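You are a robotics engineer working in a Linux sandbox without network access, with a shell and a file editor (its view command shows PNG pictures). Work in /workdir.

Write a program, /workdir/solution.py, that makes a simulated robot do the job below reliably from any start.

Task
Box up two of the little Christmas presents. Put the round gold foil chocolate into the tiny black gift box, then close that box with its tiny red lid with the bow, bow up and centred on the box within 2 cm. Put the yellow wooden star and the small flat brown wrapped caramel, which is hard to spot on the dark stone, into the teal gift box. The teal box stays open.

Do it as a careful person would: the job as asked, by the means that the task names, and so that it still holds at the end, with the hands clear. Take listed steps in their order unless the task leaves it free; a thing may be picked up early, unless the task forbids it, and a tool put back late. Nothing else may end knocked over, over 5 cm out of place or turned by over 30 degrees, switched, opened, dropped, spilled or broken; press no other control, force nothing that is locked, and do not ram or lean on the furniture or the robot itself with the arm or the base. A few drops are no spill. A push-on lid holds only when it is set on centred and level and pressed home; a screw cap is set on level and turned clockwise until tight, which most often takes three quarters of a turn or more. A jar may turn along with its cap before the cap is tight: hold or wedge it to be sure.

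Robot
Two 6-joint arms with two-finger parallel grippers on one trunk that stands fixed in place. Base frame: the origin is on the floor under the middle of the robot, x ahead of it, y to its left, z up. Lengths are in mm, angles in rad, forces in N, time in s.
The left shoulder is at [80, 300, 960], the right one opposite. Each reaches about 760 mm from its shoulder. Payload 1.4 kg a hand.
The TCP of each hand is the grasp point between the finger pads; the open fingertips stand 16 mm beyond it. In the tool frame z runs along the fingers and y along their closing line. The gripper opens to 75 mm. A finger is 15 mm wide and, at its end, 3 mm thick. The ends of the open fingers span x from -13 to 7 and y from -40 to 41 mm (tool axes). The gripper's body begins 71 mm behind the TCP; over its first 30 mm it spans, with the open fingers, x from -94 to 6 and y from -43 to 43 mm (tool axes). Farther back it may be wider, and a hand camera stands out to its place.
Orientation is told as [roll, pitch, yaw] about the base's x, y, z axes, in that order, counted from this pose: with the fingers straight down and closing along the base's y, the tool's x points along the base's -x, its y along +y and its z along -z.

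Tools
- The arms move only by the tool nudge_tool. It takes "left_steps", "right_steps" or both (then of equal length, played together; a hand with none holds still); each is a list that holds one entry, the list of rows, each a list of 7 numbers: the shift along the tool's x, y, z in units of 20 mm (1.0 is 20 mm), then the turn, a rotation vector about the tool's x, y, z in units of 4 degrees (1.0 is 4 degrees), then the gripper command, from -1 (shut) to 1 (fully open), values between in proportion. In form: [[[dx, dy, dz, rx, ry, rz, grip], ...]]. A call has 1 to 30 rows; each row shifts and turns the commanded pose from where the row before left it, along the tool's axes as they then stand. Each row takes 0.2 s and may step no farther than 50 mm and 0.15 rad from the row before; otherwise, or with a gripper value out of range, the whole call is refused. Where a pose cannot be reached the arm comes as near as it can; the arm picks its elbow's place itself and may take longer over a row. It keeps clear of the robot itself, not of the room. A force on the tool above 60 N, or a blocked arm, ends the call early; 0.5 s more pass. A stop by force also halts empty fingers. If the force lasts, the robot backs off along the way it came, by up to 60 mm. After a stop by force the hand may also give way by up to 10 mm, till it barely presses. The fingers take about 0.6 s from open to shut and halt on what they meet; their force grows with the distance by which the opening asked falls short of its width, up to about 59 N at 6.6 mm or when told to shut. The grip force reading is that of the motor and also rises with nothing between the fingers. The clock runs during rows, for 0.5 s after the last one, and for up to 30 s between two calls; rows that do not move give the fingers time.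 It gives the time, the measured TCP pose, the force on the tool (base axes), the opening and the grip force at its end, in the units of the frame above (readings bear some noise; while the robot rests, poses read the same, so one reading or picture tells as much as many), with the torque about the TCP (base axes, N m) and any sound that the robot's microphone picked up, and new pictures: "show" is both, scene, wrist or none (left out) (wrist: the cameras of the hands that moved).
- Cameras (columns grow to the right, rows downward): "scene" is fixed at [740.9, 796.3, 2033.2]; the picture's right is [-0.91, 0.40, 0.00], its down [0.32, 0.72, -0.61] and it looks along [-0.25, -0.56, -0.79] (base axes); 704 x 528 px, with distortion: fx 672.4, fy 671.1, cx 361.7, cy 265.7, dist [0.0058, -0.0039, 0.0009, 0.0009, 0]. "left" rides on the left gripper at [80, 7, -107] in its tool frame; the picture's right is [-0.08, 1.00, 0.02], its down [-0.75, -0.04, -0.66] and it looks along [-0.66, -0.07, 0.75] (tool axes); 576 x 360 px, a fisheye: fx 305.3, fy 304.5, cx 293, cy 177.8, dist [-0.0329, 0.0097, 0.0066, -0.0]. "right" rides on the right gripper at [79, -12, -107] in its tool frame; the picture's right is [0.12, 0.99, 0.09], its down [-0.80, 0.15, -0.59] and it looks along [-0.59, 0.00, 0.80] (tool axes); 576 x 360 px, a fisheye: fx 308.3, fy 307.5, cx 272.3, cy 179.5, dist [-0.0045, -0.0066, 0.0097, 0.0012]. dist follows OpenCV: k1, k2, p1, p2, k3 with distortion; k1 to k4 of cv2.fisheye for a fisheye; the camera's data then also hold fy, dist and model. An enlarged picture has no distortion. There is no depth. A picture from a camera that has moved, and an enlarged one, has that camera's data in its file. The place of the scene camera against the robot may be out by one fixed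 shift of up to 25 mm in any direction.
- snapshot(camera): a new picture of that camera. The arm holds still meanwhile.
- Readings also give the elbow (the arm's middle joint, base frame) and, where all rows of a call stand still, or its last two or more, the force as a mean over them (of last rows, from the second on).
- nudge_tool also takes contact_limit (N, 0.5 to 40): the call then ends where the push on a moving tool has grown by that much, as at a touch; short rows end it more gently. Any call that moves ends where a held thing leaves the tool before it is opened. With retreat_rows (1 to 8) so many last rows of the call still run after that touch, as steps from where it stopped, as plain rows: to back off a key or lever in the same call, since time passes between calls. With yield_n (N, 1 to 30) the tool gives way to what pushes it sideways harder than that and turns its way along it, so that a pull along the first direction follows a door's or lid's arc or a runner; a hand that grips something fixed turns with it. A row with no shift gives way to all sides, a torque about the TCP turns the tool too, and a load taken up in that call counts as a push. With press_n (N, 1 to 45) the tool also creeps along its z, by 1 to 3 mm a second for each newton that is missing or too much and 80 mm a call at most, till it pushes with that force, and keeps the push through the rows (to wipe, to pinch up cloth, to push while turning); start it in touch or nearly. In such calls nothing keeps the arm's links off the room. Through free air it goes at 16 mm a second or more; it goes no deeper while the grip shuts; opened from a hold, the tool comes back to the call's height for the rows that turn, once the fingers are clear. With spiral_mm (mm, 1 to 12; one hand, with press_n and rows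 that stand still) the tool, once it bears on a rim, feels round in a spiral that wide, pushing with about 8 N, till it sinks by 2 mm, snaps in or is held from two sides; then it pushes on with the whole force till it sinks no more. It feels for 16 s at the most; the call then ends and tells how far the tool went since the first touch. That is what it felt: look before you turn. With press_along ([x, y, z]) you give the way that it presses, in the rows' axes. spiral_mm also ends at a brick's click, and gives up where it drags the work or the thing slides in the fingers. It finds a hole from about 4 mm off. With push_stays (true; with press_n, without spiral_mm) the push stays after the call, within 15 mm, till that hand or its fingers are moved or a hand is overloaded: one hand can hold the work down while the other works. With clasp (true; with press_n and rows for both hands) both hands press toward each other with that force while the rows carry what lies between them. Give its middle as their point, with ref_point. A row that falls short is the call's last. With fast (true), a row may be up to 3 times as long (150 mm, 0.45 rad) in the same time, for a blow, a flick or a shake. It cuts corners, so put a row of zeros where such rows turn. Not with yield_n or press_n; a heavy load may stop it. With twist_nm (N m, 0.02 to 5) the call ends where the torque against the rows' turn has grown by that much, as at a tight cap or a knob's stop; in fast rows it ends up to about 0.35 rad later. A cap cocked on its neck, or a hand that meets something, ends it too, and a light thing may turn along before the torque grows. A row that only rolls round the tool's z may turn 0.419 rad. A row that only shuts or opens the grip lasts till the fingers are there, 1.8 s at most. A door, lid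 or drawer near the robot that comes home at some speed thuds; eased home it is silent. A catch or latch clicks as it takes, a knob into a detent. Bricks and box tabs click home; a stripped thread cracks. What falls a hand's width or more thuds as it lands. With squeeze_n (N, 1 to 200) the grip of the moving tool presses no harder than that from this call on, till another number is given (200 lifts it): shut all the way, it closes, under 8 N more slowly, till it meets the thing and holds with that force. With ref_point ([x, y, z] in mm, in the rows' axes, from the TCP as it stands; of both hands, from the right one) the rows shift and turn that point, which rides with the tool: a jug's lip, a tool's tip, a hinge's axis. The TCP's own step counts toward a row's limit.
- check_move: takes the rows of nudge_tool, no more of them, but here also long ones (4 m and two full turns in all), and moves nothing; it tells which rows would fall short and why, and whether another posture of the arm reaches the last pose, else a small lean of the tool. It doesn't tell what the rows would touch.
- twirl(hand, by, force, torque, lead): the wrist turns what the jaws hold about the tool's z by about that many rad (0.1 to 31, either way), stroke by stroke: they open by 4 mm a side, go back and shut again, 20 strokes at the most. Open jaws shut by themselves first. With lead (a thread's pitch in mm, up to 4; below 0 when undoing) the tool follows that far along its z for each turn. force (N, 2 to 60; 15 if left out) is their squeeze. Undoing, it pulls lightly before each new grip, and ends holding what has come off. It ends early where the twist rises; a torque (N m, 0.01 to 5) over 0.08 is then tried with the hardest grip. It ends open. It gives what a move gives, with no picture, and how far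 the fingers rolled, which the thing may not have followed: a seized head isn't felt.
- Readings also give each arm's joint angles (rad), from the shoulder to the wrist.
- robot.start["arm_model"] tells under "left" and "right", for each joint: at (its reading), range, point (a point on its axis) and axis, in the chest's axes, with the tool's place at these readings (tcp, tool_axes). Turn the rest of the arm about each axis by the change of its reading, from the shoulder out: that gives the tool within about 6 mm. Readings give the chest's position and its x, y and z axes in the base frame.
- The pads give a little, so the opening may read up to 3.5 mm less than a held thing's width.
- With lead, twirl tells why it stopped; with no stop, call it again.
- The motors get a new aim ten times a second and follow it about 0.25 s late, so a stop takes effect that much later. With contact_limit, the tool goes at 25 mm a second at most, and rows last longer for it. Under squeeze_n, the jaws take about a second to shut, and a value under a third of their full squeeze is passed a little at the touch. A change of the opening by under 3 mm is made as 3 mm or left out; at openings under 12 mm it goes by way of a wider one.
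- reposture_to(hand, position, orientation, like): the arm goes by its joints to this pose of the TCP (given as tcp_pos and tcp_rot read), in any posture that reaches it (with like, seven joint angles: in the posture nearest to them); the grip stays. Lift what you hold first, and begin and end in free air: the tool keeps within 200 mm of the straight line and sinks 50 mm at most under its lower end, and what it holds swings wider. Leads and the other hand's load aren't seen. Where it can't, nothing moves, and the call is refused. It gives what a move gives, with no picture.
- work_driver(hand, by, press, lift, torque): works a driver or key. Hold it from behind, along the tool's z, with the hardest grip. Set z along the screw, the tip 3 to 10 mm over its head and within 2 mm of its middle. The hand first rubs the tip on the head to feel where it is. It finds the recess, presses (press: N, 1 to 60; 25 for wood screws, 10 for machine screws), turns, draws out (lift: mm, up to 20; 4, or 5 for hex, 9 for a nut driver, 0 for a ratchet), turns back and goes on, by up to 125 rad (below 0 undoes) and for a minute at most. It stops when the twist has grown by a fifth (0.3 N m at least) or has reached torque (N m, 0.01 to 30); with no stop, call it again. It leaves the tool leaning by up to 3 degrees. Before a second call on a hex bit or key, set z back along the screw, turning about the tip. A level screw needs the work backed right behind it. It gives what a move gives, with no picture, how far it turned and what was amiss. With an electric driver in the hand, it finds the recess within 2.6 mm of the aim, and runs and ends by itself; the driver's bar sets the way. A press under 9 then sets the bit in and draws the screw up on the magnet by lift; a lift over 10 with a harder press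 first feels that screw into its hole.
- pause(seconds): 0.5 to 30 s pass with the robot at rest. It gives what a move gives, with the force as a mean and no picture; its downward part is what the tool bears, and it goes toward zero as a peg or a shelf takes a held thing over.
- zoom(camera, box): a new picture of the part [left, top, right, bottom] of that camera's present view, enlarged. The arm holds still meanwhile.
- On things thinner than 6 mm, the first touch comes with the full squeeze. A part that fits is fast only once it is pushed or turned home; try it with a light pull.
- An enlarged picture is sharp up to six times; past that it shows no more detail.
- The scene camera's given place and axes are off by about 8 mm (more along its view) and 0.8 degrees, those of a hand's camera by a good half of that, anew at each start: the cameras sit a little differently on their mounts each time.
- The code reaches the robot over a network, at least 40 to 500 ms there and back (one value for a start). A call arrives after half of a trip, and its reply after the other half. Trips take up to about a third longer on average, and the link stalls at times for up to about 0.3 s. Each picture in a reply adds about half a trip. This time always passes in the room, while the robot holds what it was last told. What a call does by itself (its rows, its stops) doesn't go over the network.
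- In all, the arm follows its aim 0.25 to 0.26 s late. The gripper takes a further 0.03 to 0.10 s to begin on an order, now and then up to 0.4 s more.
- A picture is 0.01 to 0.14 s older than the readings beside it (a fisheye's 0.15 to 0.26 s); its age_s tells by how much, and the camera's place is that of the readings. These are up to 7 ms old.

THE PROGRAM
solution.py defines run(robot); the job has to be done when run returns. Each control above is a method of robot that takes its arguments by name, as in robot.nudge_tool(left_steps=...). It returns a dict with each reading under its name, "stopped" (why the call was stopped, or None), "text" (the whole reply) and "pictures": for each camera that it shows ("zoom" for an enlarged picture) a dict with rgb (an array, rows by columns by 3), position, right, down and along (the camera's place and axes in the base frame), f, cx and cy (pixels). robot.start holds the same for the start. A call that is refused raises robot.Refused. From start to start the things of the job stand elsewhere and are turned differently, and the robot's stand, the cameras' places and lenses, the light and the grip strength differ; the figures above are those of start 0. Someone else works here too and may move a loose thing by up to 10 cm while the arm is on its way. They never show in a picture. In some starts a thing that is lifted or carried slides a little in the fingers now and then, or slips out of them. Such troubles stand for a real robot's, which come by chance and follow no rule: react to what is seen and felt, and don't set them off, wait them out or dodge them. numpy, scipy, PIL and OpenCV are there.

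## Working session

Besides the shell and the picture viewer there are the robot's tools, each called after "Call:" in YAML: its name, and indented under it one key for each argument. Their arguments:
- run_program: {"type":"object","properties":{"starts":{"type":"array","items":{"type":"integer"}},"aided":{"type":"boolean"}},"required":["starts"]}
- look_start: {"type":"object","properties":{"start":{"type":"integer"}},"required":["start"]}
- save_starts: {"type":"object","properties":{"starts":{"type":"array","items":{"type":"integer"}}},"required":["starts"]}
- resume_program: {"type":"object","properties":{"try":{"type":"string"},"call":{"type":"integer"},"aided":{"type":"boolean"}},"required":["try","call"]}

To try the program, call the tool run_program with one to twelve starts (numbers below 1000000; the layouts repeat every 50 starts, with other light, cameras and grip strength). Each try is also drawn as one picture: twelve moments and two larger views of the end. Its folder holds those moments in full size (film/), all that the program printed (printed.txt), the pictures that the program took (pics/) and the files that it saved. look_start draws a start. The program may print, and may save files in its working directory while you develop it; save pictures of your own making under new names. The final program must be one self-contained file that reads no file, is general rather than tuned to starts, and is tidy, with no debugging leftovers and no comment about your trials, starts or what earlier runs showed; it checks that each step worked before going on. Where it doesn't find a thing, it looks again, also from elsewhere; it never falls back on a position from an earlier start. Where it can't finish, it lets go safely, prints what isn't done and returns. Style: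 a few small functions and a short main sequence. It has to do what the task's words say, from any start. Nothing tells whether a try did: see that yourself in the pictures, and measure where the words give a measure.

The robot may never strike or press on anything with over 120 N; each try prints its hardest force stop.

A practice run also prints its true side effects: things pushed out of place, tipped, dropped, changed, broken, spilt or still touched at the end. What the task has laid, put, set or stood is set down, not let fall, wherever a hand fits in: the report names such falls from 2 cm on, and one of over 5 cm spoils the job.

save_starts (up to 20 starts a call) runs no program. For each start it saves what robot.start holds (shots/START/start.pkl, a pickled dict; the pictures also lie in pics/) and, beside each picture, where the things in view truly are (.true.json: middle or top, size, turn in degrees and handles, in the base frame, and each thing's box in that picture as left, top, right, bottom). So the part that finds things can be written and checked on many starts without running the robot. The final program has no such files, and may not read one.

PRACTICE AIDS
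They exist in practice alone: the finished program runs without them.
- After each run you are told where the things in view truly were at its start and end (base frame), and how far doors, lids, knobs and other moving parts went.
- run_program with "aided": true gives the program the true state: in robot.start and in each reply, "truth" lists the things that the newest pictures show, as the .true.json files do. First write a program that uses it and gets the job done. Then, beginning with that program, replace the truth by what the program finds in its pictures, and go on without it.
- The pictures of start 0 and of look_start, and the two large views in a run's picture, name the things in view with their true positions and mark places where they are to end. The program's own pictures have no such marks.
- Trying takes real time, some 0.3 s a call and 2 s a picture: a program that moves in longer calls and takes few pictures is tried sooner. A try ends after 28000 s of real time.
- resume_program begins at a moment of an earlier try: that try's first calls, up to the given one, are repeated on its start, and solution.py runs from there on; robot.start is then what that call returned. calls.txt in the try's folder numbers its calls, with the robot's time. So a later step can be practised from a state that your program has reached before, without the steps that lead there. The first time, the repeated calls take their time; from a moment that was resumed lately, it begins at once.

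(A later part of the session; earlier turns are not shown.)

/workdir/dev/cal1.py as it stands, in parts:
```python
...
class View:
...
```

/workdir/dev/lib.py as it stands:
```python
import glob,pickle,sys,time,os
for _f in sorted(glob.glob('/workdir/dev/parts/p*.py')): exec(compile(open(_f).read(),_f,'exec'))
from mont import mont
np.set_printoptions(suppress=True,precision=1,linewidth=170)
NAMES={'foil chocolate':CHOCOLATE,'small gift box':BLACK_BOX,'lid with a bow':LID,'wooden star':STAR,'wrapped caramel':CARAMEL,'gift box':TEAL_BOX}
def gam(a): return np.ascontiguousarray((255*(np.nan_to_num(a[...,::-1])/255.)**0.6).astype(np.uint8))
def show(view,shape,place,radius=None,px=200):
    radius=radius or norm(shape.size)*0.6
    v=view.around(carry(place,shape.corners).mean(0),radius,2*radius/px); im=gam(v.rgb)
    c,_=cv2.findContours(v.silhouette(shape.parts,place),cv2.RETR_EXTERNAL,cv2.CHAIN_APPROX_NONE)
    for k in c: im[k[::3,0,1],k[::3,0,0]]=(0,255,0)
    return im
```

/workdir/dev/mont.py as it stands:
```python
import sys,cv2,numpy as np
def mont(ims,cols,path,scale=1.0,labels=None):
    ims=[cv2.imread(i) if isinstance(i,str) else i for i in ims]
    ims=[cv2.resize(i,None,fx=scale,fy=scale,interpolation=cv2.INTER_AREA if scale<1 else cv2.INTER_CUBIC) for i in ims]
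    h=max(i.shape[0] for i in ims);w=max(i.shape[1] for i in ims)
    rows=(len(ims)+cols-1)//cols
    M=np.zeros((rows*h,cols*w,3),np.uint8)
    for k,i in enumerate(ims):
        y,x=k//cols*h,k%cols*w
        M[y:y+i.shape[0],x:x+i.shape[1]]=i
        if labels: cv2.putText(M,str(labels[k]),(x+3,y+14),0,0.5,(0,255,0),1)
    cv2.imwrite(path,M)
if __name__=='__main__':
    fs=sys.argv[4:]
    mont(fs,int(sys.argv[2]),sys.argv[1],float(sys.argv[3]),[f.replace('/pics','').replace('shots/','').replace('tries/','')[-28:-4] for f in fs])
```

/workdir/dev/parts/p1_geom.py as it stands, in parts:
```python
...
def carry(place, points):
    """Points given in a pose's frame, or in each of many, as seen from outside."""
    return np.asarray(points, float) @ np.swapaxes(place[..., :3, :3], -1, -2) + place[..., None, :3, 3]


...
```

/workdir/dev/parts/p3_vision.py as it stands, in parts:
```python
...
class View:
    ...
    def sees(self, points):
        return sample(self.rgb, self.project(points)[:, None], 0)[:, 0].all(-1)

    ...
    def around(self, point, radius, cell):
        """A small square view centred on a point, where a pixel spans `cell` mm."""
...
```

```bash
cd /workdir && cat dev/cal1.py dev/stone1.py dev/base.py dev/collect1.py dev/find1.py
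```

```text
import sys,pickle,time,glob; sys.path.insert(0,'dev')
import numpy as np,cv2
from dataclasses import dataclass,replace
from numpy.linalg import inv,norm
from scipy.spatial.transform import Rotation
from scipy.optimize import least_squares
np.set_printoptions(suppress=True,precision=1,linewidth=170)
SHOULDER_OUT,UPPER_ARM,FOREARM,WRIST=20,264,252.2,74
WRIST_TO_TCP=np.array([44,0,166.3])
exec(open('dev/parts/p1_geom.py').read())
def read(r,h): return pose(r[h+'_tcp_pos'],Rotation.from_euler('xyz',r[h+'_tcp_rot']).as_matrix()@np.diag([-1.,1,-1]))
@dataclass
class View:
    rgb: np.ndarray
    lens: np.ndarray
    place: np.ndarray
    def project(s,pts):
        d=(np.asarray(pts)-s.place[:3,3])@s.place[:3,:3]@s.lens.T
        return d[...,:2]/np.maximum(d[...,2:],1)
    def ground(s,uv,z=0):
        ray=np.c_[uv,np.ones(len(uv))]@inv(s.lens).T@s.place[:3,:3].T
        return s.place[:3,3]+ray*((z-s.place[2,3])/ray[:,2:])
    def plan(s,corner,size,res,image=None):
        H=s.lens@inv(s.place)[:3]@np.array([[res,0,corner[0]],[0,res,corner[1]],[0,0,0],[0,0,1]])
        im=s.rgb if image is None else image
        o=cv2.warpPerspective(im,H,size,flags=cv2.INTER_LINEAR|cv2.WARP_INVERSE_MAP,borderMode=cv2.BORDER_REPLICATE)
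        ok=cv2.warpPerspective(s.rgb.any(2).astype(np.uint8),H,size,flags=cv2.INTER_NEAREST|cv2.WARP_INVERSE_MAP)
        ok&=(H[2,0]*np.arange(size[0])+H[2,1]*np.arange(size[1])[:,None]+H[2,2]>0)
        return o,ok
def view(P): return View(P['rgb'],np.array([[P['f'],0,P['cx']],[0,P['f'],P['cy']],[0,0,1]]),pose(P['position'],Rotation.from_matrix(np.c_[P['right'],P['down'],P['along']]).as_matrix()))
def stitch(L):
    v=view(L['start']['pictures']['scene']); K=np.diag([4,4,1])@v.lens; big=np.zeros((528*4,704*4,3),np.uint8)
    for P in L['mosaic']:
        t=view(P); A=(K@inv(t.lens))@np.array([[1,0,-2],[0,1,-2],[0,0,1]])
        cv2.warpAffine(np.maximum(np.pad(t.rgb,((2,2),(2,2),(0,0)),'edge'),1),A[:2],big.shape[1::-1],big,cv2.INTER_LINEAR,cv2.BORDER_TRANSPARENT)
    return View(big,K,raised(v.place,-910))
RES=0.7; CORNER=np.array([300.,-630]); SIZE=(860,1800)
def grain(rgb,ok):
    g=np.log(rgb.astype(np.float32).mean(2)+6)
    b=cv2.GaussianBlur(g,(0,0),1.0)-cv2.GaussianBlur(g,(0,0),3.5)
    b/=np.sqrt(cv2.GaussianBlur(b*b,(0,0),5))+0.004
    return b*cv2.erode(ok,np.ones((7,7)))
def match(v,G,search,half=24):
    c=v.place[:2,3]+v.place[:2,2]*130
    o=((c-CORNER)/RES).astype(int)-216
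    im,ok=v.plan(CORNER+o*RES,(432,432),RES,cv2.GaussianBlur(v.rgb,(0,0),0.7)); g=grain(im,ok); out=[]
    S=cv2.warpAffine(G,np.array([[1.,0,search-o[0]],[0,1,search-o[1]]]),(432+2*search,)*2)
    for i,j in grid(*[np.arange(0,432-half,half)]*2):
        if ok[j:j+2*half,i:i+2*half].mean()<0.8: continue
        m=cv2.matchTemplate(S[j:j+2*half+2*search,i:i+2*half+2*search],g[j:j+2*half,i:i+2*half],cv2.TM_CCORR)/(2*half)**2
        _,p,_,(x,y)=cv2.minMaxLoc(m)
        if 0<x<2*search and 0<y<2*search and p>0.12:
            dy=0.5*(m[y-1,x]-m[y+1,x])/(m[y-1,x]+m[y+1,x]-2*p); dx=0.5*(m[y,x-1]-m[y,x+1])/(m[y,x-1]+m[y,x+1]-2*p)
            a=CORNER+(o+(i+half,j+half))*RES
            out.append([*(a+(np.array([x+dx,y+dy])-search)*RES),0,*a,0])
    return np.array(out).reshape(-1,6)
def register(v,G):
    s=''
    for search,tol in ((80,3),(14,1.2),(5,0.8)):
        m=match(v,G,search)
        if len(m)<8: return None
        H,inl=(cv2.estimateAffine2D(m[:,3:5].copy(),m[:,:2].copy(),ransacReprojThreshold=tol,maxIters=20000) if search>20 else cv2.findHomography(m[:,3:5],m[:,:2],cv2.RANSAC,tol))
        n=len(m); m=m[inl.ravel()>0]; s+=' %d/%d'%(len(m),n)
        if len(m)<8: return None
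        uv=v.project(m[:,3:]); X=m[:,:3]
        r=least_squares(lambda d:np.r_[(replace(v,place=shifted(v.place,d)).project(X)-uv).ravel(),d[:3]/30,d[3:]/0.1],np.zeros(6),loss='soft_l1',x_scale=[1,1,1,.01,.01,.01])
        v=replace(v,place=shifted(v.place,r.x))
    return v,X,uv,s
def calib(L,verbose=False,intr=False):
    S=stitch(L); W=[(h,read(r,h),view(z)) for h,r,s,z in L['w']]
    V=[replace(v,place=raised(v.place,-910)) for _,_,v in W]
    for it in range(2):
        G=grain(*S.plan(CORNER,SIZE,RES))
        R=[register(v,G) for v in V]
        if verbose and it==0: print([r and r[3] for r in R])
        W=[w for w,r in zip(W,R) if r]; R=[r for r in R if r]
        suv=[S.project(r[1]) for r in R]; piv=pose((550,0,0))
        tilt=lambda a:replace(S,place=piv@turn('x',a[0])@turn('y',a[1])@inv(piv)@S.place)
        def f(x):
            s=tilt(x[:2]); return np.concatenate([(replace(r[0],place=shifted(r[0].place,d)).ground(r[2])-s.ground(u))[:,:2].ravel() for r,u,d in zip(R,suv,x[2:].reshape(-1,6))])
        o=least_squares(f,np.zeros(2+6*len(R)),loss='soft_l1',f_scale=0.15,x_scale='jac')
        S=tilt(o.x[:2]); V=[replace(r[0],place=shifted(r[0].place,d)) for r,d in zip(R,o.x[2:].reshape(-1,6))]
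        if verbose: print(' tilt %.2f %.2f rms %.3f'%(*np.degrees(o.x[:2]),np.std(o.fun)),end='')
    return S,[(h,T,v.place@inv(v0.place)@T,v) for (h,T,v0),v in zip(W,V)]
if __name__=='__main__':
  for d in sys.argv[1:]:
    L=pickle.load(open(d+'/log.pkl','rb')); print(d)
    S,W=calib(L,True); print()
    pickle.dump((S.place,[(h,a,b,v.place) for h,a,b,v in W]),open(d+'/cal.pkl','wb'))
    for h,sg in (('right',-1),('left',1)):
        B=pose((60,300*sg,960)); Q=[(joint_angles(inv(B)@a),b) for hh,a,b,v in W if hh==h]
        def f(x): return np.r_[np.concatenate([step_between(pose(x[6:9]+(0,0,-910))@B@tool_pose(q+x[:6])@pose(x[9:12]),b)/[1,1,1,.004,.004,.004] for q,b in Q]),x[:6]/0.03,x[6:9]/25,x[9:12]/3]
        o=least_squares(f,np.zeros(12),x_scale='jac'); print(' ',h,np.degrees(o.x[:6]),o.x[6:],np.abs(o.fun[:-12].reshape(-1,6)).max(0)*[1,1,1,.23,.23,.23])
import sys; sys.path.insert(0,'dev')
import cal1
from lib import *
ims=[]
def bare(plan):
    tone=np.log(cv2.medianBlur(plan,7).astype(np.float32)+float(sys.argv[2]))
    tone=3*tone-2*tone.mean(2,keepdims=True)
    tone=cv2.GaussianBlur(tone,(0,0),1.0)
    k=cv2.getStructuringElement(cv2.MORPH_ELLIPSE,(5,5))
    e=cv2.morphologyEx(tone,cv2.MORPH_GRADIENT,k).max(2)
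    n,lab,st,_=cv2.connectedComponentsWithStats((e>TH).astype(np.uint8)); e=e*(ndimage.maximum(e,lab,np.arange(n))>2*TH)[lab]*(st[:,4]>120)[lab]
    sm=((e<TH)&plan.all(2)).astype(np.uint8)
    k=cv2.getStructuringElement(cv2.MORPH_ELLIPSE,(11,11))
    n,lab=cv2.connectedComponents(cv2.erode(sm,k))
    cnt=np.bincount(lab[460:860,220:420].ravel(),minlength=n); cnt[0]=0
    return cv2.dilate((lab==cnt.argmax()).astype(np.uint8),k),e
TH=float(sys.argv[1])
for d in sorted(glob.glob('runs/007_start*')):
    L=pickle.load(open(d+'/log.pkl','rb')); P,W=pickle.load(open(d+'/cal.pkl','rb'))
    s=cal1.stitch(L); S=View(cv2.blur(s.rgb,(3,3)),s.lens,P)
    plan=S.from_above(MAP_CORNER,MAP_SIZE,1.0)
    m,e=bare(plan); im=gam(plan); im[m>0]=im[m>0]//2+np.uint8([90,0,0]); im[e>TH]=(0,0,255)
    ims.append(im[100:-100])
mont(ims,6,'view/a.png',0.5)
import numpy as np, pickle, cv2
from scipy.spatial.transform import Rotation as Rot
VERB=True
R0=np.diag([-1.,1,-1])
def rd(r,h):
    return np.array(r[h+'_tcp_pos'],float), Rot.from_euler('xyz',r[h+'_tcp_rot']).as_matrix()@R0
def orient(h,p,tilt,roll,side=0):
    az=np.arctan2(p[1]-(300 if h=='left' else -300),p[0]-60)
    return (Rot.from_euler('ZYX',[az,-np.radians(tilt),np.radians(side)])*Rot.from_euler('z',np.radians(roll))).as_matrix()@R0
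def rows(p,R,p2,R2,grip,step=30,ang=0.12):
    rv=Rot.from_matrix(R.T@R2).as_rotvec()
    n=int(max(1,np.ceil(np.linalg.norm(p2-p)/step),np.ceil(np.linalg.norm(rv)/ang)))
    out=[]
    for i in range(n):
        Ri=R@Rot.from_rotvec(rv*i/n).as_matrix()
        out.append([float(v) for v in (*(Ri.T@(p2-p)/n/20),*(np.degrees(rv/n)/4),grip)])
    return out
class Arm:
    def __init__(s,robot,h):
        s.robot,s.h=robot,h; s.r=robot.start; s.p,s.R=rd(s.r,h); s.grip=1
    def send(s,rw,**kw):
        for i in range(0,len(rw),30):
            s.r=s.robot.nudge_tool(**{s.h+'_steps':[rw[i:i+30]]},**kw)
            if s.r['stopped']: print('STOP',s.r['stopped']); break
        p,R=rd(s.r,s.h)
        if VERB: print(s.h,'t%.1f'%s.r['time_s'],'cmd',s.p.round(0),'err',(p-s.p).round(1),np.degrees(Rot.from_matrix(R@s.R.T).as_rotvec()).round(1),'F',s.r[s.h+'_ft_force'],'gap',s.r[s.h+'_finger_gap'],s.r[s.h+'_grip_force'])
        return s.r
    def go(s,p,R=None,step=30,**kw):
        p=np.array(p,float); R=s.R if R is None else R
        rw=rows(s.p,s.R,p,R,s.grip,step); s.p,s.R=p,R
        return s.send(rw,**kw)
def ik(h,p,R):
    "joint angles (yaw, shoulder, elbow, pitch, side, roll) and stretch"
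    p=np.asarray(p,float); x,z=R[...,0],R[...,2]
    W=p-44*x-166.3*z-[60,300 if h=='left' else -300,960]
    az=np.arctan2(W[...,1],W[...,0]); e=np.stack([np.cos(az),np.sin(az),0*az],-1); n=np.stack([-np.sin(az),np.cos(az),0*az],-1)
    tilt=np.arctan2((z*e).sum(-1),-z[...,2]); side=np.arcsin((z*n).sum(-1))
    r=np.hypot(W[...,0],W[...,1])-20-74*np.sin(tilt); hh=W[...,2]+74*np.cos(tilt); d=np.hypot(r,hh)
    bend=np.arccos(np.clip((d*d-264**2-252.2**2)/(2*264*252.2),-1,1))
    q2=np.arctan2(r,hh)-np.arctan2(252.2*np.sin(bend),264+252.2*np.cos(bend)); q4=bend+0.2402
    ax=-(e*np.cos(tilt)[...,None]); ax[...,2]=-np.sin(tilt)
    roll=np.arctan2((np.cross(ax,x)*z).sum(-1),(ax*x).sum(-1))
    return np.stack([az,q2,q4,np.pi-tilt-q2-q4,side,roll,d],-1)
def proj(P,X):
    d=np.asarray(X,float)-P['position']; z=d@P['along']
    return np.stack([P['cx']+P['f']*(d@P['right'])/z,P['cy']+P.get('fy',P['f'])*(d@P['down'])/z],-1)
def szoom(robot,X,k=6):
    u,v=proj(robot.start['pictures']['scene'],X); w,h=704/k,528/k
    l=np.clip(u-w/2,0,704-w); t=np.clip(v-h/2,0,528-h)
    return robot.zoom(camera='scene',box=[int(l),int(t),int(l+w),int(t+h)])['pictures']['zoom']
def mosaic(robot,k=4):
    P=robot.start['pictures']['scene']
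    g=np.stack(np.meshgrid(np.arange(370,800,10),np.arange(-520,521,10),[910]),-1).reshape(-1,3)
    uv=proj(P,g); out=[]
    for i in range(k):
        for j in range(k):
            b=[i*704//k,j*528//k,(i+1)*704//k,(j+1)*528//k]
            if ((uv>b[:2])&(uv<b[2:])).all(1).sum()>20: out.append(robot.zoom(camera='scene',box=b)['pictures']['zoom'])
    return out
def park(a):
    s=1 if a.h=='left' else -1
    a.go([min(a.p[0],300),a.p[1],1010])
    p=[170,s*470,1010]; a.go(p,orient(a.h,p,0,0))
import numpy as np, pickle, cv2
from scipy.spatial.transform import Rotation as Rot
VERB=True
R0=np.diag([-1.,1,-1])
def rd(r,h):
    return np.array(r[h+'_tcp_pos'],float), Rot.from_euler('xyz',r[h+'_tcp_rot']).as_matrix()@R0
def orient(h,p,tilt,roll,side=0):
    az=np.arctan2(p[1]-(300 if h=='left' else -300),p[0]-60)
    return (Rot.from_euler('ZYX',[az,-np.radians(tilt),np.radians(side)])*Rot.from_euler('z',np.radians(roll))).as_matrix()@R0
def rows(p,R,p2,R2,grip,step=30,ang=0.12):
    rv=Rot.from_matrix(R.T@R2).as_rotvec()
    n=int(max(1,np.ceil(np.linalg.norm(p2-p)/step),np.ceil(np.linalg.norm(rv)/ang)))
    out=[]
    for i in range(n):
        Ri=R@Rot.from_rotvec(rv*i/n).as_matrix()
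        out.append([float(v) for v in (*(Ri.T@(p2-p)/n/20),*(np.degrees(rv/n)/4),grip)])
    return out
class Arm:
    def __init__(s,robot,h):
        s.robot,s.h=robot,h; s.r=robot.start; s.p,s.R=rd(s.r,h); s.grip=1
    def send(s,rw,**kw):
        for i in range(0,len(rw),30):
            s.r=s.robot.nudge_tool(**{s.h+'_steps':[rw[i:i+30]]},**kw)
            if s.r['stopped']: print('STOP',s.r['stopped']); break
        p,R=rd(s.r,s.h)
        if VERB: print(s.h,'t%.1f'%s.r['time_s'],'cmd',s.p.round(0),'err',(p-s.p).round(1),np.degrees(Rot.from_matrix(R@s.R.T).as_rotvec()).round(1),'F',s.r[s.h+'_ft_force'],'gap',s.r[s.h+'_finger_gap'],s.r[s.h+'_grip_force'])
        return s.r
    def go(s,p,R=None,step=30,**kw):
        p=np.array(p,float); R=s.R if R is None else R
        rw=rows(s.p,s.R,p,R,s.grip,step); s.p,s.R=p,R
        return s.send(rw,**kw)
def ik(h,p,R):
    "joint angles (yaw, shoulder, elbow, pitch, side, roll) and stretch"
    p=np.asarray(p,float); x,z=R[...,0],R[...,2]
    W=p-44*x-166.3*z-[60,300 if h=='left' else -300,960]
    az=np.arctan2(W[...,1],W[...,0]); e=np.stack([np.cos(az),np.sin(az),0*az],-1); n=np.stack([-np.sin(az),np.cos(az),0*az],-1)
    tilt=np.arctan2((z*e).sum(-1),-z[...,2]); side=np.arcsin((z*n).sum(-1))
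    r=np.hypot(W[...,0],W[...,1])-20-74*np.sin(tilt); hh=W[...,2]+74*np.cos(tilt); d=np.hypot(r,hh)
    bend=np.arccos(np.clip((d*d-264**2-252.2**2)/(2*264*252.2),-1,1))
    q2=np.arctan2(r,hh)-np.arctan2(252.2*np.sin(bend),264+252.2*np.cos(bend)); q4=bend+0.2402
    ax=-(e*np.cos(tilt)[...,None]); ax[...,2]=-np.sin(tilt)
    roll=np.arctan2((np.cross(ax,x)*z).sum(-1),(ax*x).sum(-1))
    return np.stack([az,q2,q4,np.pi-tilt-q2-q4,side,roll,d],-1)
def proj(P,X):
    d=np.asarray(X,float)-P['position']; z=d@P['along']
    return np.stack([P['cx']+P['f']*(d@P['right'])/z,P['cy']+P.get('fy',P['f'])*(d@P['down'])/z],-1)
def szoom(robot,X,k=6):
    u,v=proj(robot.start['pictures']['scene'],X); w,h=704/k,528/k
    l=np.clip(u-w/2,0,704-w); t=np.clip(v-h/2,0,528-h)
    return robot.zoom(camera='scene',box=[int(l),int(t),int(l+w),int(t+h)])['pictures']['zoom']
def mosaic(robot,k=4):
    P=robot.start['pictures']['scene']
    g=np.stack(np.meshgrid(np.arange(370,800,10),np.arange(-520,521,10),[910]),-1).reshape(-1,3)
    uv=proj(P,g); out=[]
    for i in range(k):
        for j in range(k):
            b=[i*704//k,j*528//k,(i+1)*704//k,(j+1)*528//k]
            if ((uv>b[:2])&(uv<b[2:])).all(1).sum()>20: out.append(robot.zoom(camera='scene',box=b)['pictures']['zoom'])
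    return out
def park(a):
    s=1 if a.h=='left' else -1
    a.go([min(a.p[0],300),a.p[1],1010])
    p=[170,s*470,1010]; a.go(p,orient(a.h,p,0,0))
VERB=False
def run(robot):
    a=Arm(robot,'right'); b=Arm(robot,'left'); log={'start':robot.start,'w':[],'f':[]}
    for arm in (a,b):
        park(arm)
        for g in (-0.6,1):
            arm.grip=g; arm.go(arm.p); arm.go(arm.p)
            log['f'].append((arm.h,arm.r,robot.zoom(camera=arm.h,box=[158,70,418,330])['pictures']['zoom']))
    log['scene']=robot.snapshot(camera='scene')
    log['mosaic']=mosaic(robot)
    for arm,s in ((a,-1),(b,1)):
        for p,t,r in [([450,s*380,1025],18,0),([470,s*210,1025],22,0),([450,s*40,1025],30,s*25)]:
            R=orient(arm.h,p,t,r); arm.go(p,R,step=45)
            sn=robot.snapshot(camera=arm.h)
            z=robot.zoom(camera=arm.h,box=[108,0,468,360])['pictures']['zoom']
            log['w'].append((arm.h,dict(arm.r,truth=sn['truth']),sn['pictures'][arm.h],z))
        p=[350,s*300,1025]; arm.go(p,orient(arm.h,p,10,0),step=45)
    pickle.dump(log,open('log.pkl','wb'))
import sys; sys.path.insert(0,'dev')
import cal1
from lib import *
ims=[]
only=sys.argv[1:]
for d in sorted(glob.glob('runs/00[67]_start*')):
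    L=pickle.load(open(d+'/log.pkl','rb')); P,W=pickle.load(open(d+'/cal.pkl','rb'))
    s=cal1.stitch(L); S=View(s.rgb,s.lens,P); off=np.mean([(b-a)[:2,3] for h,a,b,_ in W],0)
    T={t['name']:t for t in L['start']['truth']}
    spots=grid(np.arange(350,790,3),np.arange(-540,540,3),[0]); spots=np.vstack([g[S.sees(g)] for g in np.array_split(spots,4)])[:,:2]
    o=d[9:]; t0=time.time(); res={}
    for n,sh in NAMES.items():
        if only and sh.name[:3] not in only: continue
        F=search(S,sh,spots); c=np.array(T[n]['centre'][:2])+off
        good=[f for f in F if norm(f[0][:2,3]-c)<25]; bad=[f for f in F if norm(f[0][:2,3]-c)>=60]
        o+=' | %s %.2f/%.2f'%(sh.name[:3],good[0][1] if good else 0,bad[0][1] if bad else 0)
        ims.append(show(S,sh,F[0][0],px=140)); res[n]=good[0][0] if good else None
    print(o,'%.0fs'%(time.time()-t0))
    if not only: pickle.dump(res,open(d+'/found.pkl','wb'))
k=len(ims)//13
mont([ims[j*k+i] for i in range(k) for j in range(13)],13,'view/a.png')
```

View /workdir/start0/pics/000_scene.png

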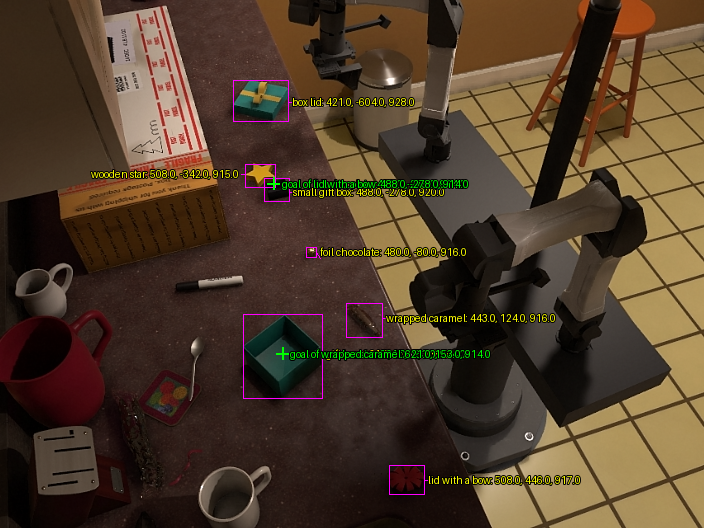

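```bash
cd /workdir && cat solution.py | tail -30; cat dev/truth.py dev/tab.py dev/fric.py dev/fing1.py; ls runs; cat shots/0/pics/*scene.true.json | head -80
```

```text
    return robot.zoom(camera='scene',box=[int(l),int(t),int(l+w),int(t+h)])['pictures']['zoom']
def mosaic(robot,k=4):
    P=robot.start['pictures']['scene']
    g=np.stack(np.meshgrid(np.arange(370,800,10),np.arange(-520,521,10),[910]),-1).reshape(-1,3)
    uv=proj(P,g); out=[]
    for i in range(k):
        for j in range(k):
            b=[i*704//k,j*528//k,(i+1)*704//k,(j+1)*528//k]
            if ((uv>b[:2])&(uv<b[2:])).all(1).sum()>20: out.append(robot.zoom(camera='scene',box=b)['pictures']['zoom'])
    return out
def park(a):
    s=1 if a.h=='left' else -1
    a.go([min(a.p[0],300),a.p[1],1010])
    p=[170,s*470,1010]; a.go(p,orient(a.h,p,0,0))
VERB=False
def run(robot):
    a=Arm(robot,'right'); log=[]; rng=np.random.default_rng(0)
    a.go([300,a.p[1],1010])
    for k,(p,t,r) in enumerate([([430,-300,975],15,0),([640,-130,975],42,0),([500,-200,975],20,80)]):
        p=np.array(p,float); a.go(p,orient('right',p,t,r))
        for i in range(40):
            a.go(p+(a.p-p)*0.7+rng.normal(0,[1,3][i//20],3)); log.append((k,'rand',a.p,a.R,a.r))
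        for i in range(12):
            q=p+rng.normal(0,1.5,3); up=q+[0,0,14]
            rw=rows(a.p,a.R,up,a.R,1)+[[0,0,0,0,0,0,1]]+rows(up,a.R,q,a.R,1,5); a.p=q; a.send(rw); log.append((k,'stroke',a.p,a.R,a.r))
        for i in range(6):
            a.go(a.p+[0,0,-2]); log.append((k,'down',a.p,a.R,a.r))
        a.r=robot.pause(seconds=5); log.append((k,'wait',a.p,a.R,a.r))
        a.r=robot.pause(seconds=20); log.append((k,'wait',a.p,a.R,a.r))
    pickle.dump(log,open('log.pkl','wb'))
import json,pickle,numpy as np,sys,glob
def truth(s):
    t={}
    for c in ['scene','left','right']:
        for x in json.load(open(f'/workdir/shots/{s}/pics/000_{c}.true.json'))['things']:
            if x['name'] not in t: t[x['name']]=x; x['cam']=c
    return t
if __name__=='__main__':
  for s in range(40):
    t=truth(s)
    o=[]
    for n in ['foil chocolate','small gift box','lid with a bow','wooden star','wrapped caramel','gift box']:
        if n not in t: o.append('none'); continue
        c=t[n]['centre']
        o.append('%3d/%3d'%(np.hypot(c[0]-60,c[1]-300),np.hypot(c[0]-60,c[1]+300))+('' if t[n]['tilt']==0 else 'T')+('' if t[n]['cam']=='scene' else 'W'))
    print(s,' '.join(o),[(n[:7],[int(v) for v in t[n]['centre']]) for n in ['front packing tape','mug'] if n in t])
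  print({n:{tuple(truth(s)[n]['size']) for s in range(40) if n in truth(s)} for n in ['foil chocolate','small gift box','lid with a bow','wooden star','wrapped caramel','gift box','mug','plastic cup','marker pen','teaspoon']})
import json,pickle,numpy as np,sys,glob
ss=sorted(int(p.split('/')[1]) for p in glob.glob('shots/*'))
T={}
for s in ss:
    t={}
    for c in ['scene','left','right']:
        for x in json.load(open(f'shots/{s}/pics/000_{c}.true.json'))['things']:
            if x['name'] not in t: t[x['name']]=x; x['cam']=c
    T[s]=t
names=sorted({n for t in T.values() for n in t})
print(names)
for n in ['foil chocolate','small gift box','lid with a bow','wooden star','gift box','wrapped caramel','box lid']:
    print(n)
    for s in ss[:20]:
        x=T[s].get(n)
        print(' ',s,x and (x['centre'],x['size'],x['yaw'],x['tilt'],x['foot_top_z'][0],x['cam'] if x['cam']!='scene' else ''))
for s in ss[:20]:
    d=pickle.load(open(f'shots/{s}/start.pkl','rb'))
    p=d['pictures']['scene']
    print(s,d['left_tcp_pos'],d['right_tcp_pos'],p['position'],p['along'],p['f'],p['rgb'].shape)
import sys; sys.path.insert(0,'dev')
from cal1 import *
np.set_printoptions(precision=2)
B=inv(pose((60,-300,960)))
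for d in ['runs/009_start9','runs/009_start10']:
    L=pickle.load(open(d+'/log.pkl','rb'))
    for k in range(3):
        for kind in ['rand','stroke','down','wait']:
            X=[l for l in L if l[:2]==(k,kind)]
            E=np.array([step_between(pose(p,R),read(r,'right'))[:3] for _,_,p,R,r in X])
            print(k,kind,E.mean(0),E.std(0),'' if kind!='rand' else (E[:20].std(0),np.diff(E[:20],axis=0).std(0)))
            if kind=='rand':
                C=np.degrees([joint_angles(B@pose(p,R)) for _,_,p,R,r in X]); Q=np.degrees([joint_angles(B@read(r,'right')) for _,_,p,R,r in X])
                s=''
                for j in range(6):
                    f=lambda x:np.clip(Q[:-1,j],C[1:,j]+x[0]-x[1],C[1:,j]+x[0]+x[1])-Q[1:,j]
                    o=least_squares(f,[np.mean(Q-C,0)[j],0.2]); s+=' [b%.2f e%.2f r%.2f]'%(*o.x,o.fun.std())
                print(s)
                if k==0 and d[-1]=='9': print(np.c_[np.diff(C,axis=0),(Q-C)[1:]][8:30][:,[0,6,1,7,2,8,3,9]])
import sys; sys.path.insert(0,'dev')
from cal1 import *
from mont import mont
ims=[]
for d in sorted(glob.glob('runs/007_start*'))[:8]:
    L=pickle.load(open(d+'/log.pkl','rb'))
    for h,r,z in L['f'][1::2]:
        v=view(z); v=replace(v,place=inv(read(r,h))@v.place); g=r[h+'_finger_gap']/2
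        im=(255*(v.rgb[...,::-1]/255.)**0.6).astype(np.uint8).copy()
        for s in (1,-1):
            P=np.array([[6.5,g+1.2,-14],[6.5,g,16],[-5,g,16],[-33.8,g+1.2,-14],[-5,g,16],[6.5,g,16],[6.5,g+3,16],[6.5,g+10.5,-14],[6.5,g+30,-52]])*[1,s,1]
            cv2.polylines(im,[v.project(P).round().astype(np.int32)],False,(0,255,0))
        ims.append(im[130:480])
mont(ims,4,'view/a.png',0.8)
003_start3
004_start3
005_start3
006_start3
007_start0
007_start1
007_start10
007_start11
007_start12
007_start2
007_start4
007_start5
007_start6
007_start7
007_start8
007_start9
009_start10
009_start9
{"time_s": 0.0, "things": [{"name": "foil chocolate", "centre": [480.0, -80.0, 916.0], "size": [23.0, 24.0, 18.0], "yaw": 161.0, "tilt": 0, "foot_top_z": [907.0, 924.0], "box": [306, 247, 316, 257]}, {"name": "small gift box", "centre": [488.0, -278.0, 920.0], "size": [48.0, 34.0, 27.0], "yaw": 175.0, "tilt": 0, "foot_top_z": [907.0, 934.0], "box": [264, 178, 289, 201]}, {"name": "lid with a bow", "centre": [508.0, 446.0, 917.0], "size": [58.0, 44.0, 20.0], "yaw": -14.0, "tilt": 0, "foot_top_z": [907.0, 927.0], "box": [389, 465, 424, 494]}, {"name": "wooden star", "centre": [508.0, -342.0, 915.0], "size": [72.0, 69.0, 16.0], "yaw": -27.0, "tilt": 0, "foot_top_z": [907.0, 923.0], "box": [245, 164, 275, 187]}, {"name": "gift box", "centre": [621.0, 153.0, 938.0], "size": [101.0, 101.0, 62.0], "yaw": 111.0, "tilt": 0, "foot_top_z": [907.0, 969.0], "box": [243, 314, 322, 398]}, {"name": "wrapped caramel", "centre": [443.0, 124.0, 916.0], "size": [42.0, 94.0, 19.0], "yaw": 32.0, "tilt": 0, "foot_top_z": [907.0, 926.0], "box": [346, 303, 382, 337]}, {"name": "box lid", "centre": [421.0, -604.0, 928.0], "size": [108.0, 108.0, 42.0], "yaw": -131.0, "tilt": 0, "foot_top_z": [907.0, 949.0], "box":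 [233, 80, 288, 121]}, {"name": "front packing tape", "centre": [620.0, -271.0, 992.0], "size": [48.0, 169.0, 0.0], "yaw": -95.0, "tilt": 90, "foot_top_z": [908.0, 1076.0]}]}
```

```bash
cd /workdir && python3 - <<'E'
import pickle,numpy as np
d=pickle.load(open('shots/0/start.pkl','rb'))
print(d.keys())
m=d['arm_model']['left']
print(m if not isinstance(m,dict) else {k:v for k,v in m.items()})
L=pickle.load(open('runs/007_start0/log.pkl','rb'))
z=L['w'][0][3]; print({k:v for k,v in z.items() if k!='rgb'})
print(L['w'][0][1]['text'])
E
python3 dev/fric.py 2>&1 | grep -v '^ \[ \|^ \[-\|^\[\[' | head -40
```

```text
dict_keys(['stopped', 'text', 'time_s', 'left_tcp_pos', 'left_tcp_rot', 'left_ft_force', 'left_moment', 'left_finger_gap', 'left_grip_force', 'left_joint angles', 'left_elbow', 'right_tcp_pos', 'right_tcp_rot', 'right_ft_force', 'right_moment', 'right_finger_gap', 'right_grip_force', 'right_joint angles', 'right_elbow', 'chest position', 'chest axes', 'pictures', 'arm_model'])
{'at': [0.00593, 0.0829, 0.0, 1.52612, 1.53013, 1.57725, -0.00419], 'range': [[-2.58309, 3.01942], [-1.53589, 2.05949], [0.0, 0.0], [0.03491, 3.05433], [-1.53589, 1.53589], [0.03491, 3.10669], [-2.05949, 2.05949]], 'point': [[60.0, 300.0, -40.9], [80.0, 299.9, 0.0], [80.0, 299.9, 0.0], [101.9, 299.7, 263.1], [349.0, 298.3, 313.7], [388.7, 298.1, 239.8], [349.3, 298.5, 204.4]], 'axis': [[0.0, 0.0, -1.0], [0.0059, 1.0, 0.0], [0.0, 0.0, 0.0], [0.0059, 1.0, 0.0], [0.0059, 1.0, 0.0], [1.0, -0.0059, 0.0025], [-0.0025, -0.0065, 1.0]], 'slides': [False, False, False, False, False, False, False], 'tcp': [305.6, 299.8, 73.3], 'tool_axes': [[-0.9999, 0.01, -0.0024], [0.01, 0.9999, 0.0065], [0.0025, 0.0065, -1.0]]}
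{'position': array([ 337.8, -369.4, 1102.5]), 'right': array([ 0.1186,  0.9868, -0.1106]), 'down': array([0.5934, 0.0189, 0.8047]), 'along': array([ 0.7961, -0.1611, -0.5834]), 'f': 361.6, 'cx': 255.4, 'cy': 286.7, 'age_s': 0.236}
time_s: 28.8
left_tcp_pos: [170.0, 467.6, 1010.7]
left_tcp_rot: [0.002, 0.0, 0.995]
left_ft_force: [-0.6, -2.3, -1.7]
left_moment: [-0.02, 0.0, -0.02]
left_finger_gap: 74.8
left_grip_force: 0.1
left_joint angles: [-0.99, -0.099, 0.0, 1.798, 1.443, 1.573, 0.005]
left_elbow: [57.0, 295.1, 1223.0]
right_tcp_pos: [446.4, -379.9, 1025.6]
right_tcp_rot: [0.009, -0.309, -0.213]
right_ft_force: [-5.1, 0.3, -2.6]
right_moment: [0.07, 0.09, -0.06]
right_finger_gap: 75.0
right_grip_force: 0.1
right_joint angles: [-0.208, 0.384, 0.0, 1.173, 1.274, 1.564, 0.003]
right_elbow: [177.1, -324.9, 1204.8]
right joints allow a turn about the tool's z of: [2.094, -2.094]
chest position: [0.0, -0.2, 960.1]
chest axes: [[1.0, 0.0, 0.0], [0.0, 1.0, 0.0], [0.0, 0.0, 1.0]]
0 rand [-0.28 -0.5  -0.51] [1.39 1.   1.68] (array([1.31, 0.56, 1.32]), array([1.19, 0.58, 1.09]))
 [b-0.03 e0.18 r0.09] [b-0.03 e0.67 r0.07] [b0.20 e0.58 r0.18] [b-0.13 e0.42 r0.10] [b-0.41 e0.26 r0.05] [b-0.05 e0.24 r0.06]
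0 stroke [ 0.2  -1.91  0.99] [0.59 0.67 1.9 ] 
0 down [ 0.33 -1.68  0.71] [0.39 0.18 0.5 ] 
0 wait [ 0.27 -1.68  1.03] [0. 0. 0.] 
1 rand [ 0.77 -1.57  0.7 ] [0.93 1.13 7.11] (array([0.79, 0.57, 4.12]), array([0.83, 0.62, 4.06]))
 [b-0.17 e0.14 r0.09] [b0.44 e0.86 r0.35] [b-0.54 e0.36 r0.87] [b0.34 e0.43 r0.41] [b-0.07 e0.27 r0.08] [b0.09 e0.25 r0.06]
1 stroke [ 0.27 -0.27 -9.61] [0.79 0.84 2.31] 
1 down [ 1.13  0.33 -7.67] [0.29 0.36 1.17] 
1 wait [ 1.58  0.8  -7.11] [0. 0. 0.] 
2 rand [ 2.21  0.01 -1.36] [1.3  1.09 3.06] (array([1.41, 0.69, 1.94]), array([1.07, 0.63, 0.9 ]))
 [b-0.17 e0.18 r0.10] [b0.68 e0.77 r0.07] [b-0.90 e0.47 r0.13] [b0.52 e0.36 r0.08] [b0.15 e0.18 r0.05] [b0.01 e0.32 r0.08]
2 stroke [ 1.24 -1.24 -0.49] [0.39 0.96 2.3 ] 
2 down [ 0.97 -0.98 -1.87] [0.19 0.18 0.32] 
2 wait [ 1.2 -0.8 -1.5] [0. 0. 0.] 
0 rand [-0.68  0.06  0.1 ] [1.53 0.93 1.87] (array([1.56, 0.46, 0.53]), array([1.11, 0.52, 0.52]))
 [b-0.08 e0.17 r0.09] [b0.11 e0.59 r0.09] [b-0.07 e0.44 r0.16] [b0.20 e0.29 r0.10] [b0.08 e0.20 r0.04] [b-0.04 e0.31 r0.06]
0 stroke [ 0.7  -0.2   1.99] [0.54 0.91 1.86] 
0 down [ 1.37 -0.02  2.53] [0.42 0.24 0.48] 
0 wait [1.77 0.22 3.23] [0. 0. 0.] 
1 rand [ 1.01 -1.04 -0.06] [0.85 1.3  6.26] (array([0.57, 0.87, 4.39]), array([0.74, 0.74, 3.36]))
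 [b-0.13 e0.16 r0.08] [b0.47 e1.08 r0.36] [b-0.22 e0.56 r0.75] [b0.01 e0.39 r0.40] [b0.10 e0.19 r0.07] [b0.10 e0.28 r0.05]
1 stroke [ 0.99 -1.01 -9.42] [0.66 0.73 1.76] 
1 down [ 0.37 -0.34 -9.79] [0.3  0.46 0.33] 
1 wait [ 0.28 -1.   -9.81] [0. 0. 0.] 
2 rand [ 1.1  -0.49 -3.7 ] [1.25 1.11 2.71] (array([1.02, 0.61, 2.12]), array([1.03, 0.61, 1.03]))
 [b-0.08 e0.22 r0.09] [b0.44 e0.73 r0.07] [b0.25 e0.65 r0.19] [b-0.58 e0.41 r0.15] [b0.04 e0.31 r0.07] [b0.14 e0.40 r0.06]
2 stroke [ 1.15 -1.56 -1.94] [0.54 0.89 2.3 ] 
2 down [ 0.85 -1.11 -3.07] [0.46 0.46 0.74] 
2 wait [ 1.2 -1.4 -2.9] [0. 0. 0.] 
```

```bash
cd /workdir && cat > dev/lid1.py <<'E'
import sys; sys.path.insert(0,'dev')
import cal1
from lib import *
name=sys.argv[1]; sh=NAMES[name]; ims=[]
for d in sorted(glob.glob('runs/00[67]_start*')):
    L=pickle.load(open(d+'/log.pkl','rb')); P,W=pickle.load(open(d+'/cal.pkl','rb')); F=pickle.load(open(d+'/found.pkl','rb'))
    if F[name] is None or len(W)!=len(L['w']): continue
    for (h,r,s,z),w in zip(L['w'],W):
        v=replace(View.of(z),place=w[3])
        if v.sees(carry(F[name],sh.corners)).all():
            r=norm(sh.size)*0.55; ims.append(gam(v.around(carry(F[name],sh.corners).mean(0),r,2*r/250).rgb))
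mont(ims[:15],5,'view/a.png')
E
python3 dev/lid1.py 'lid with a bow'
```

```text
(no output)
```

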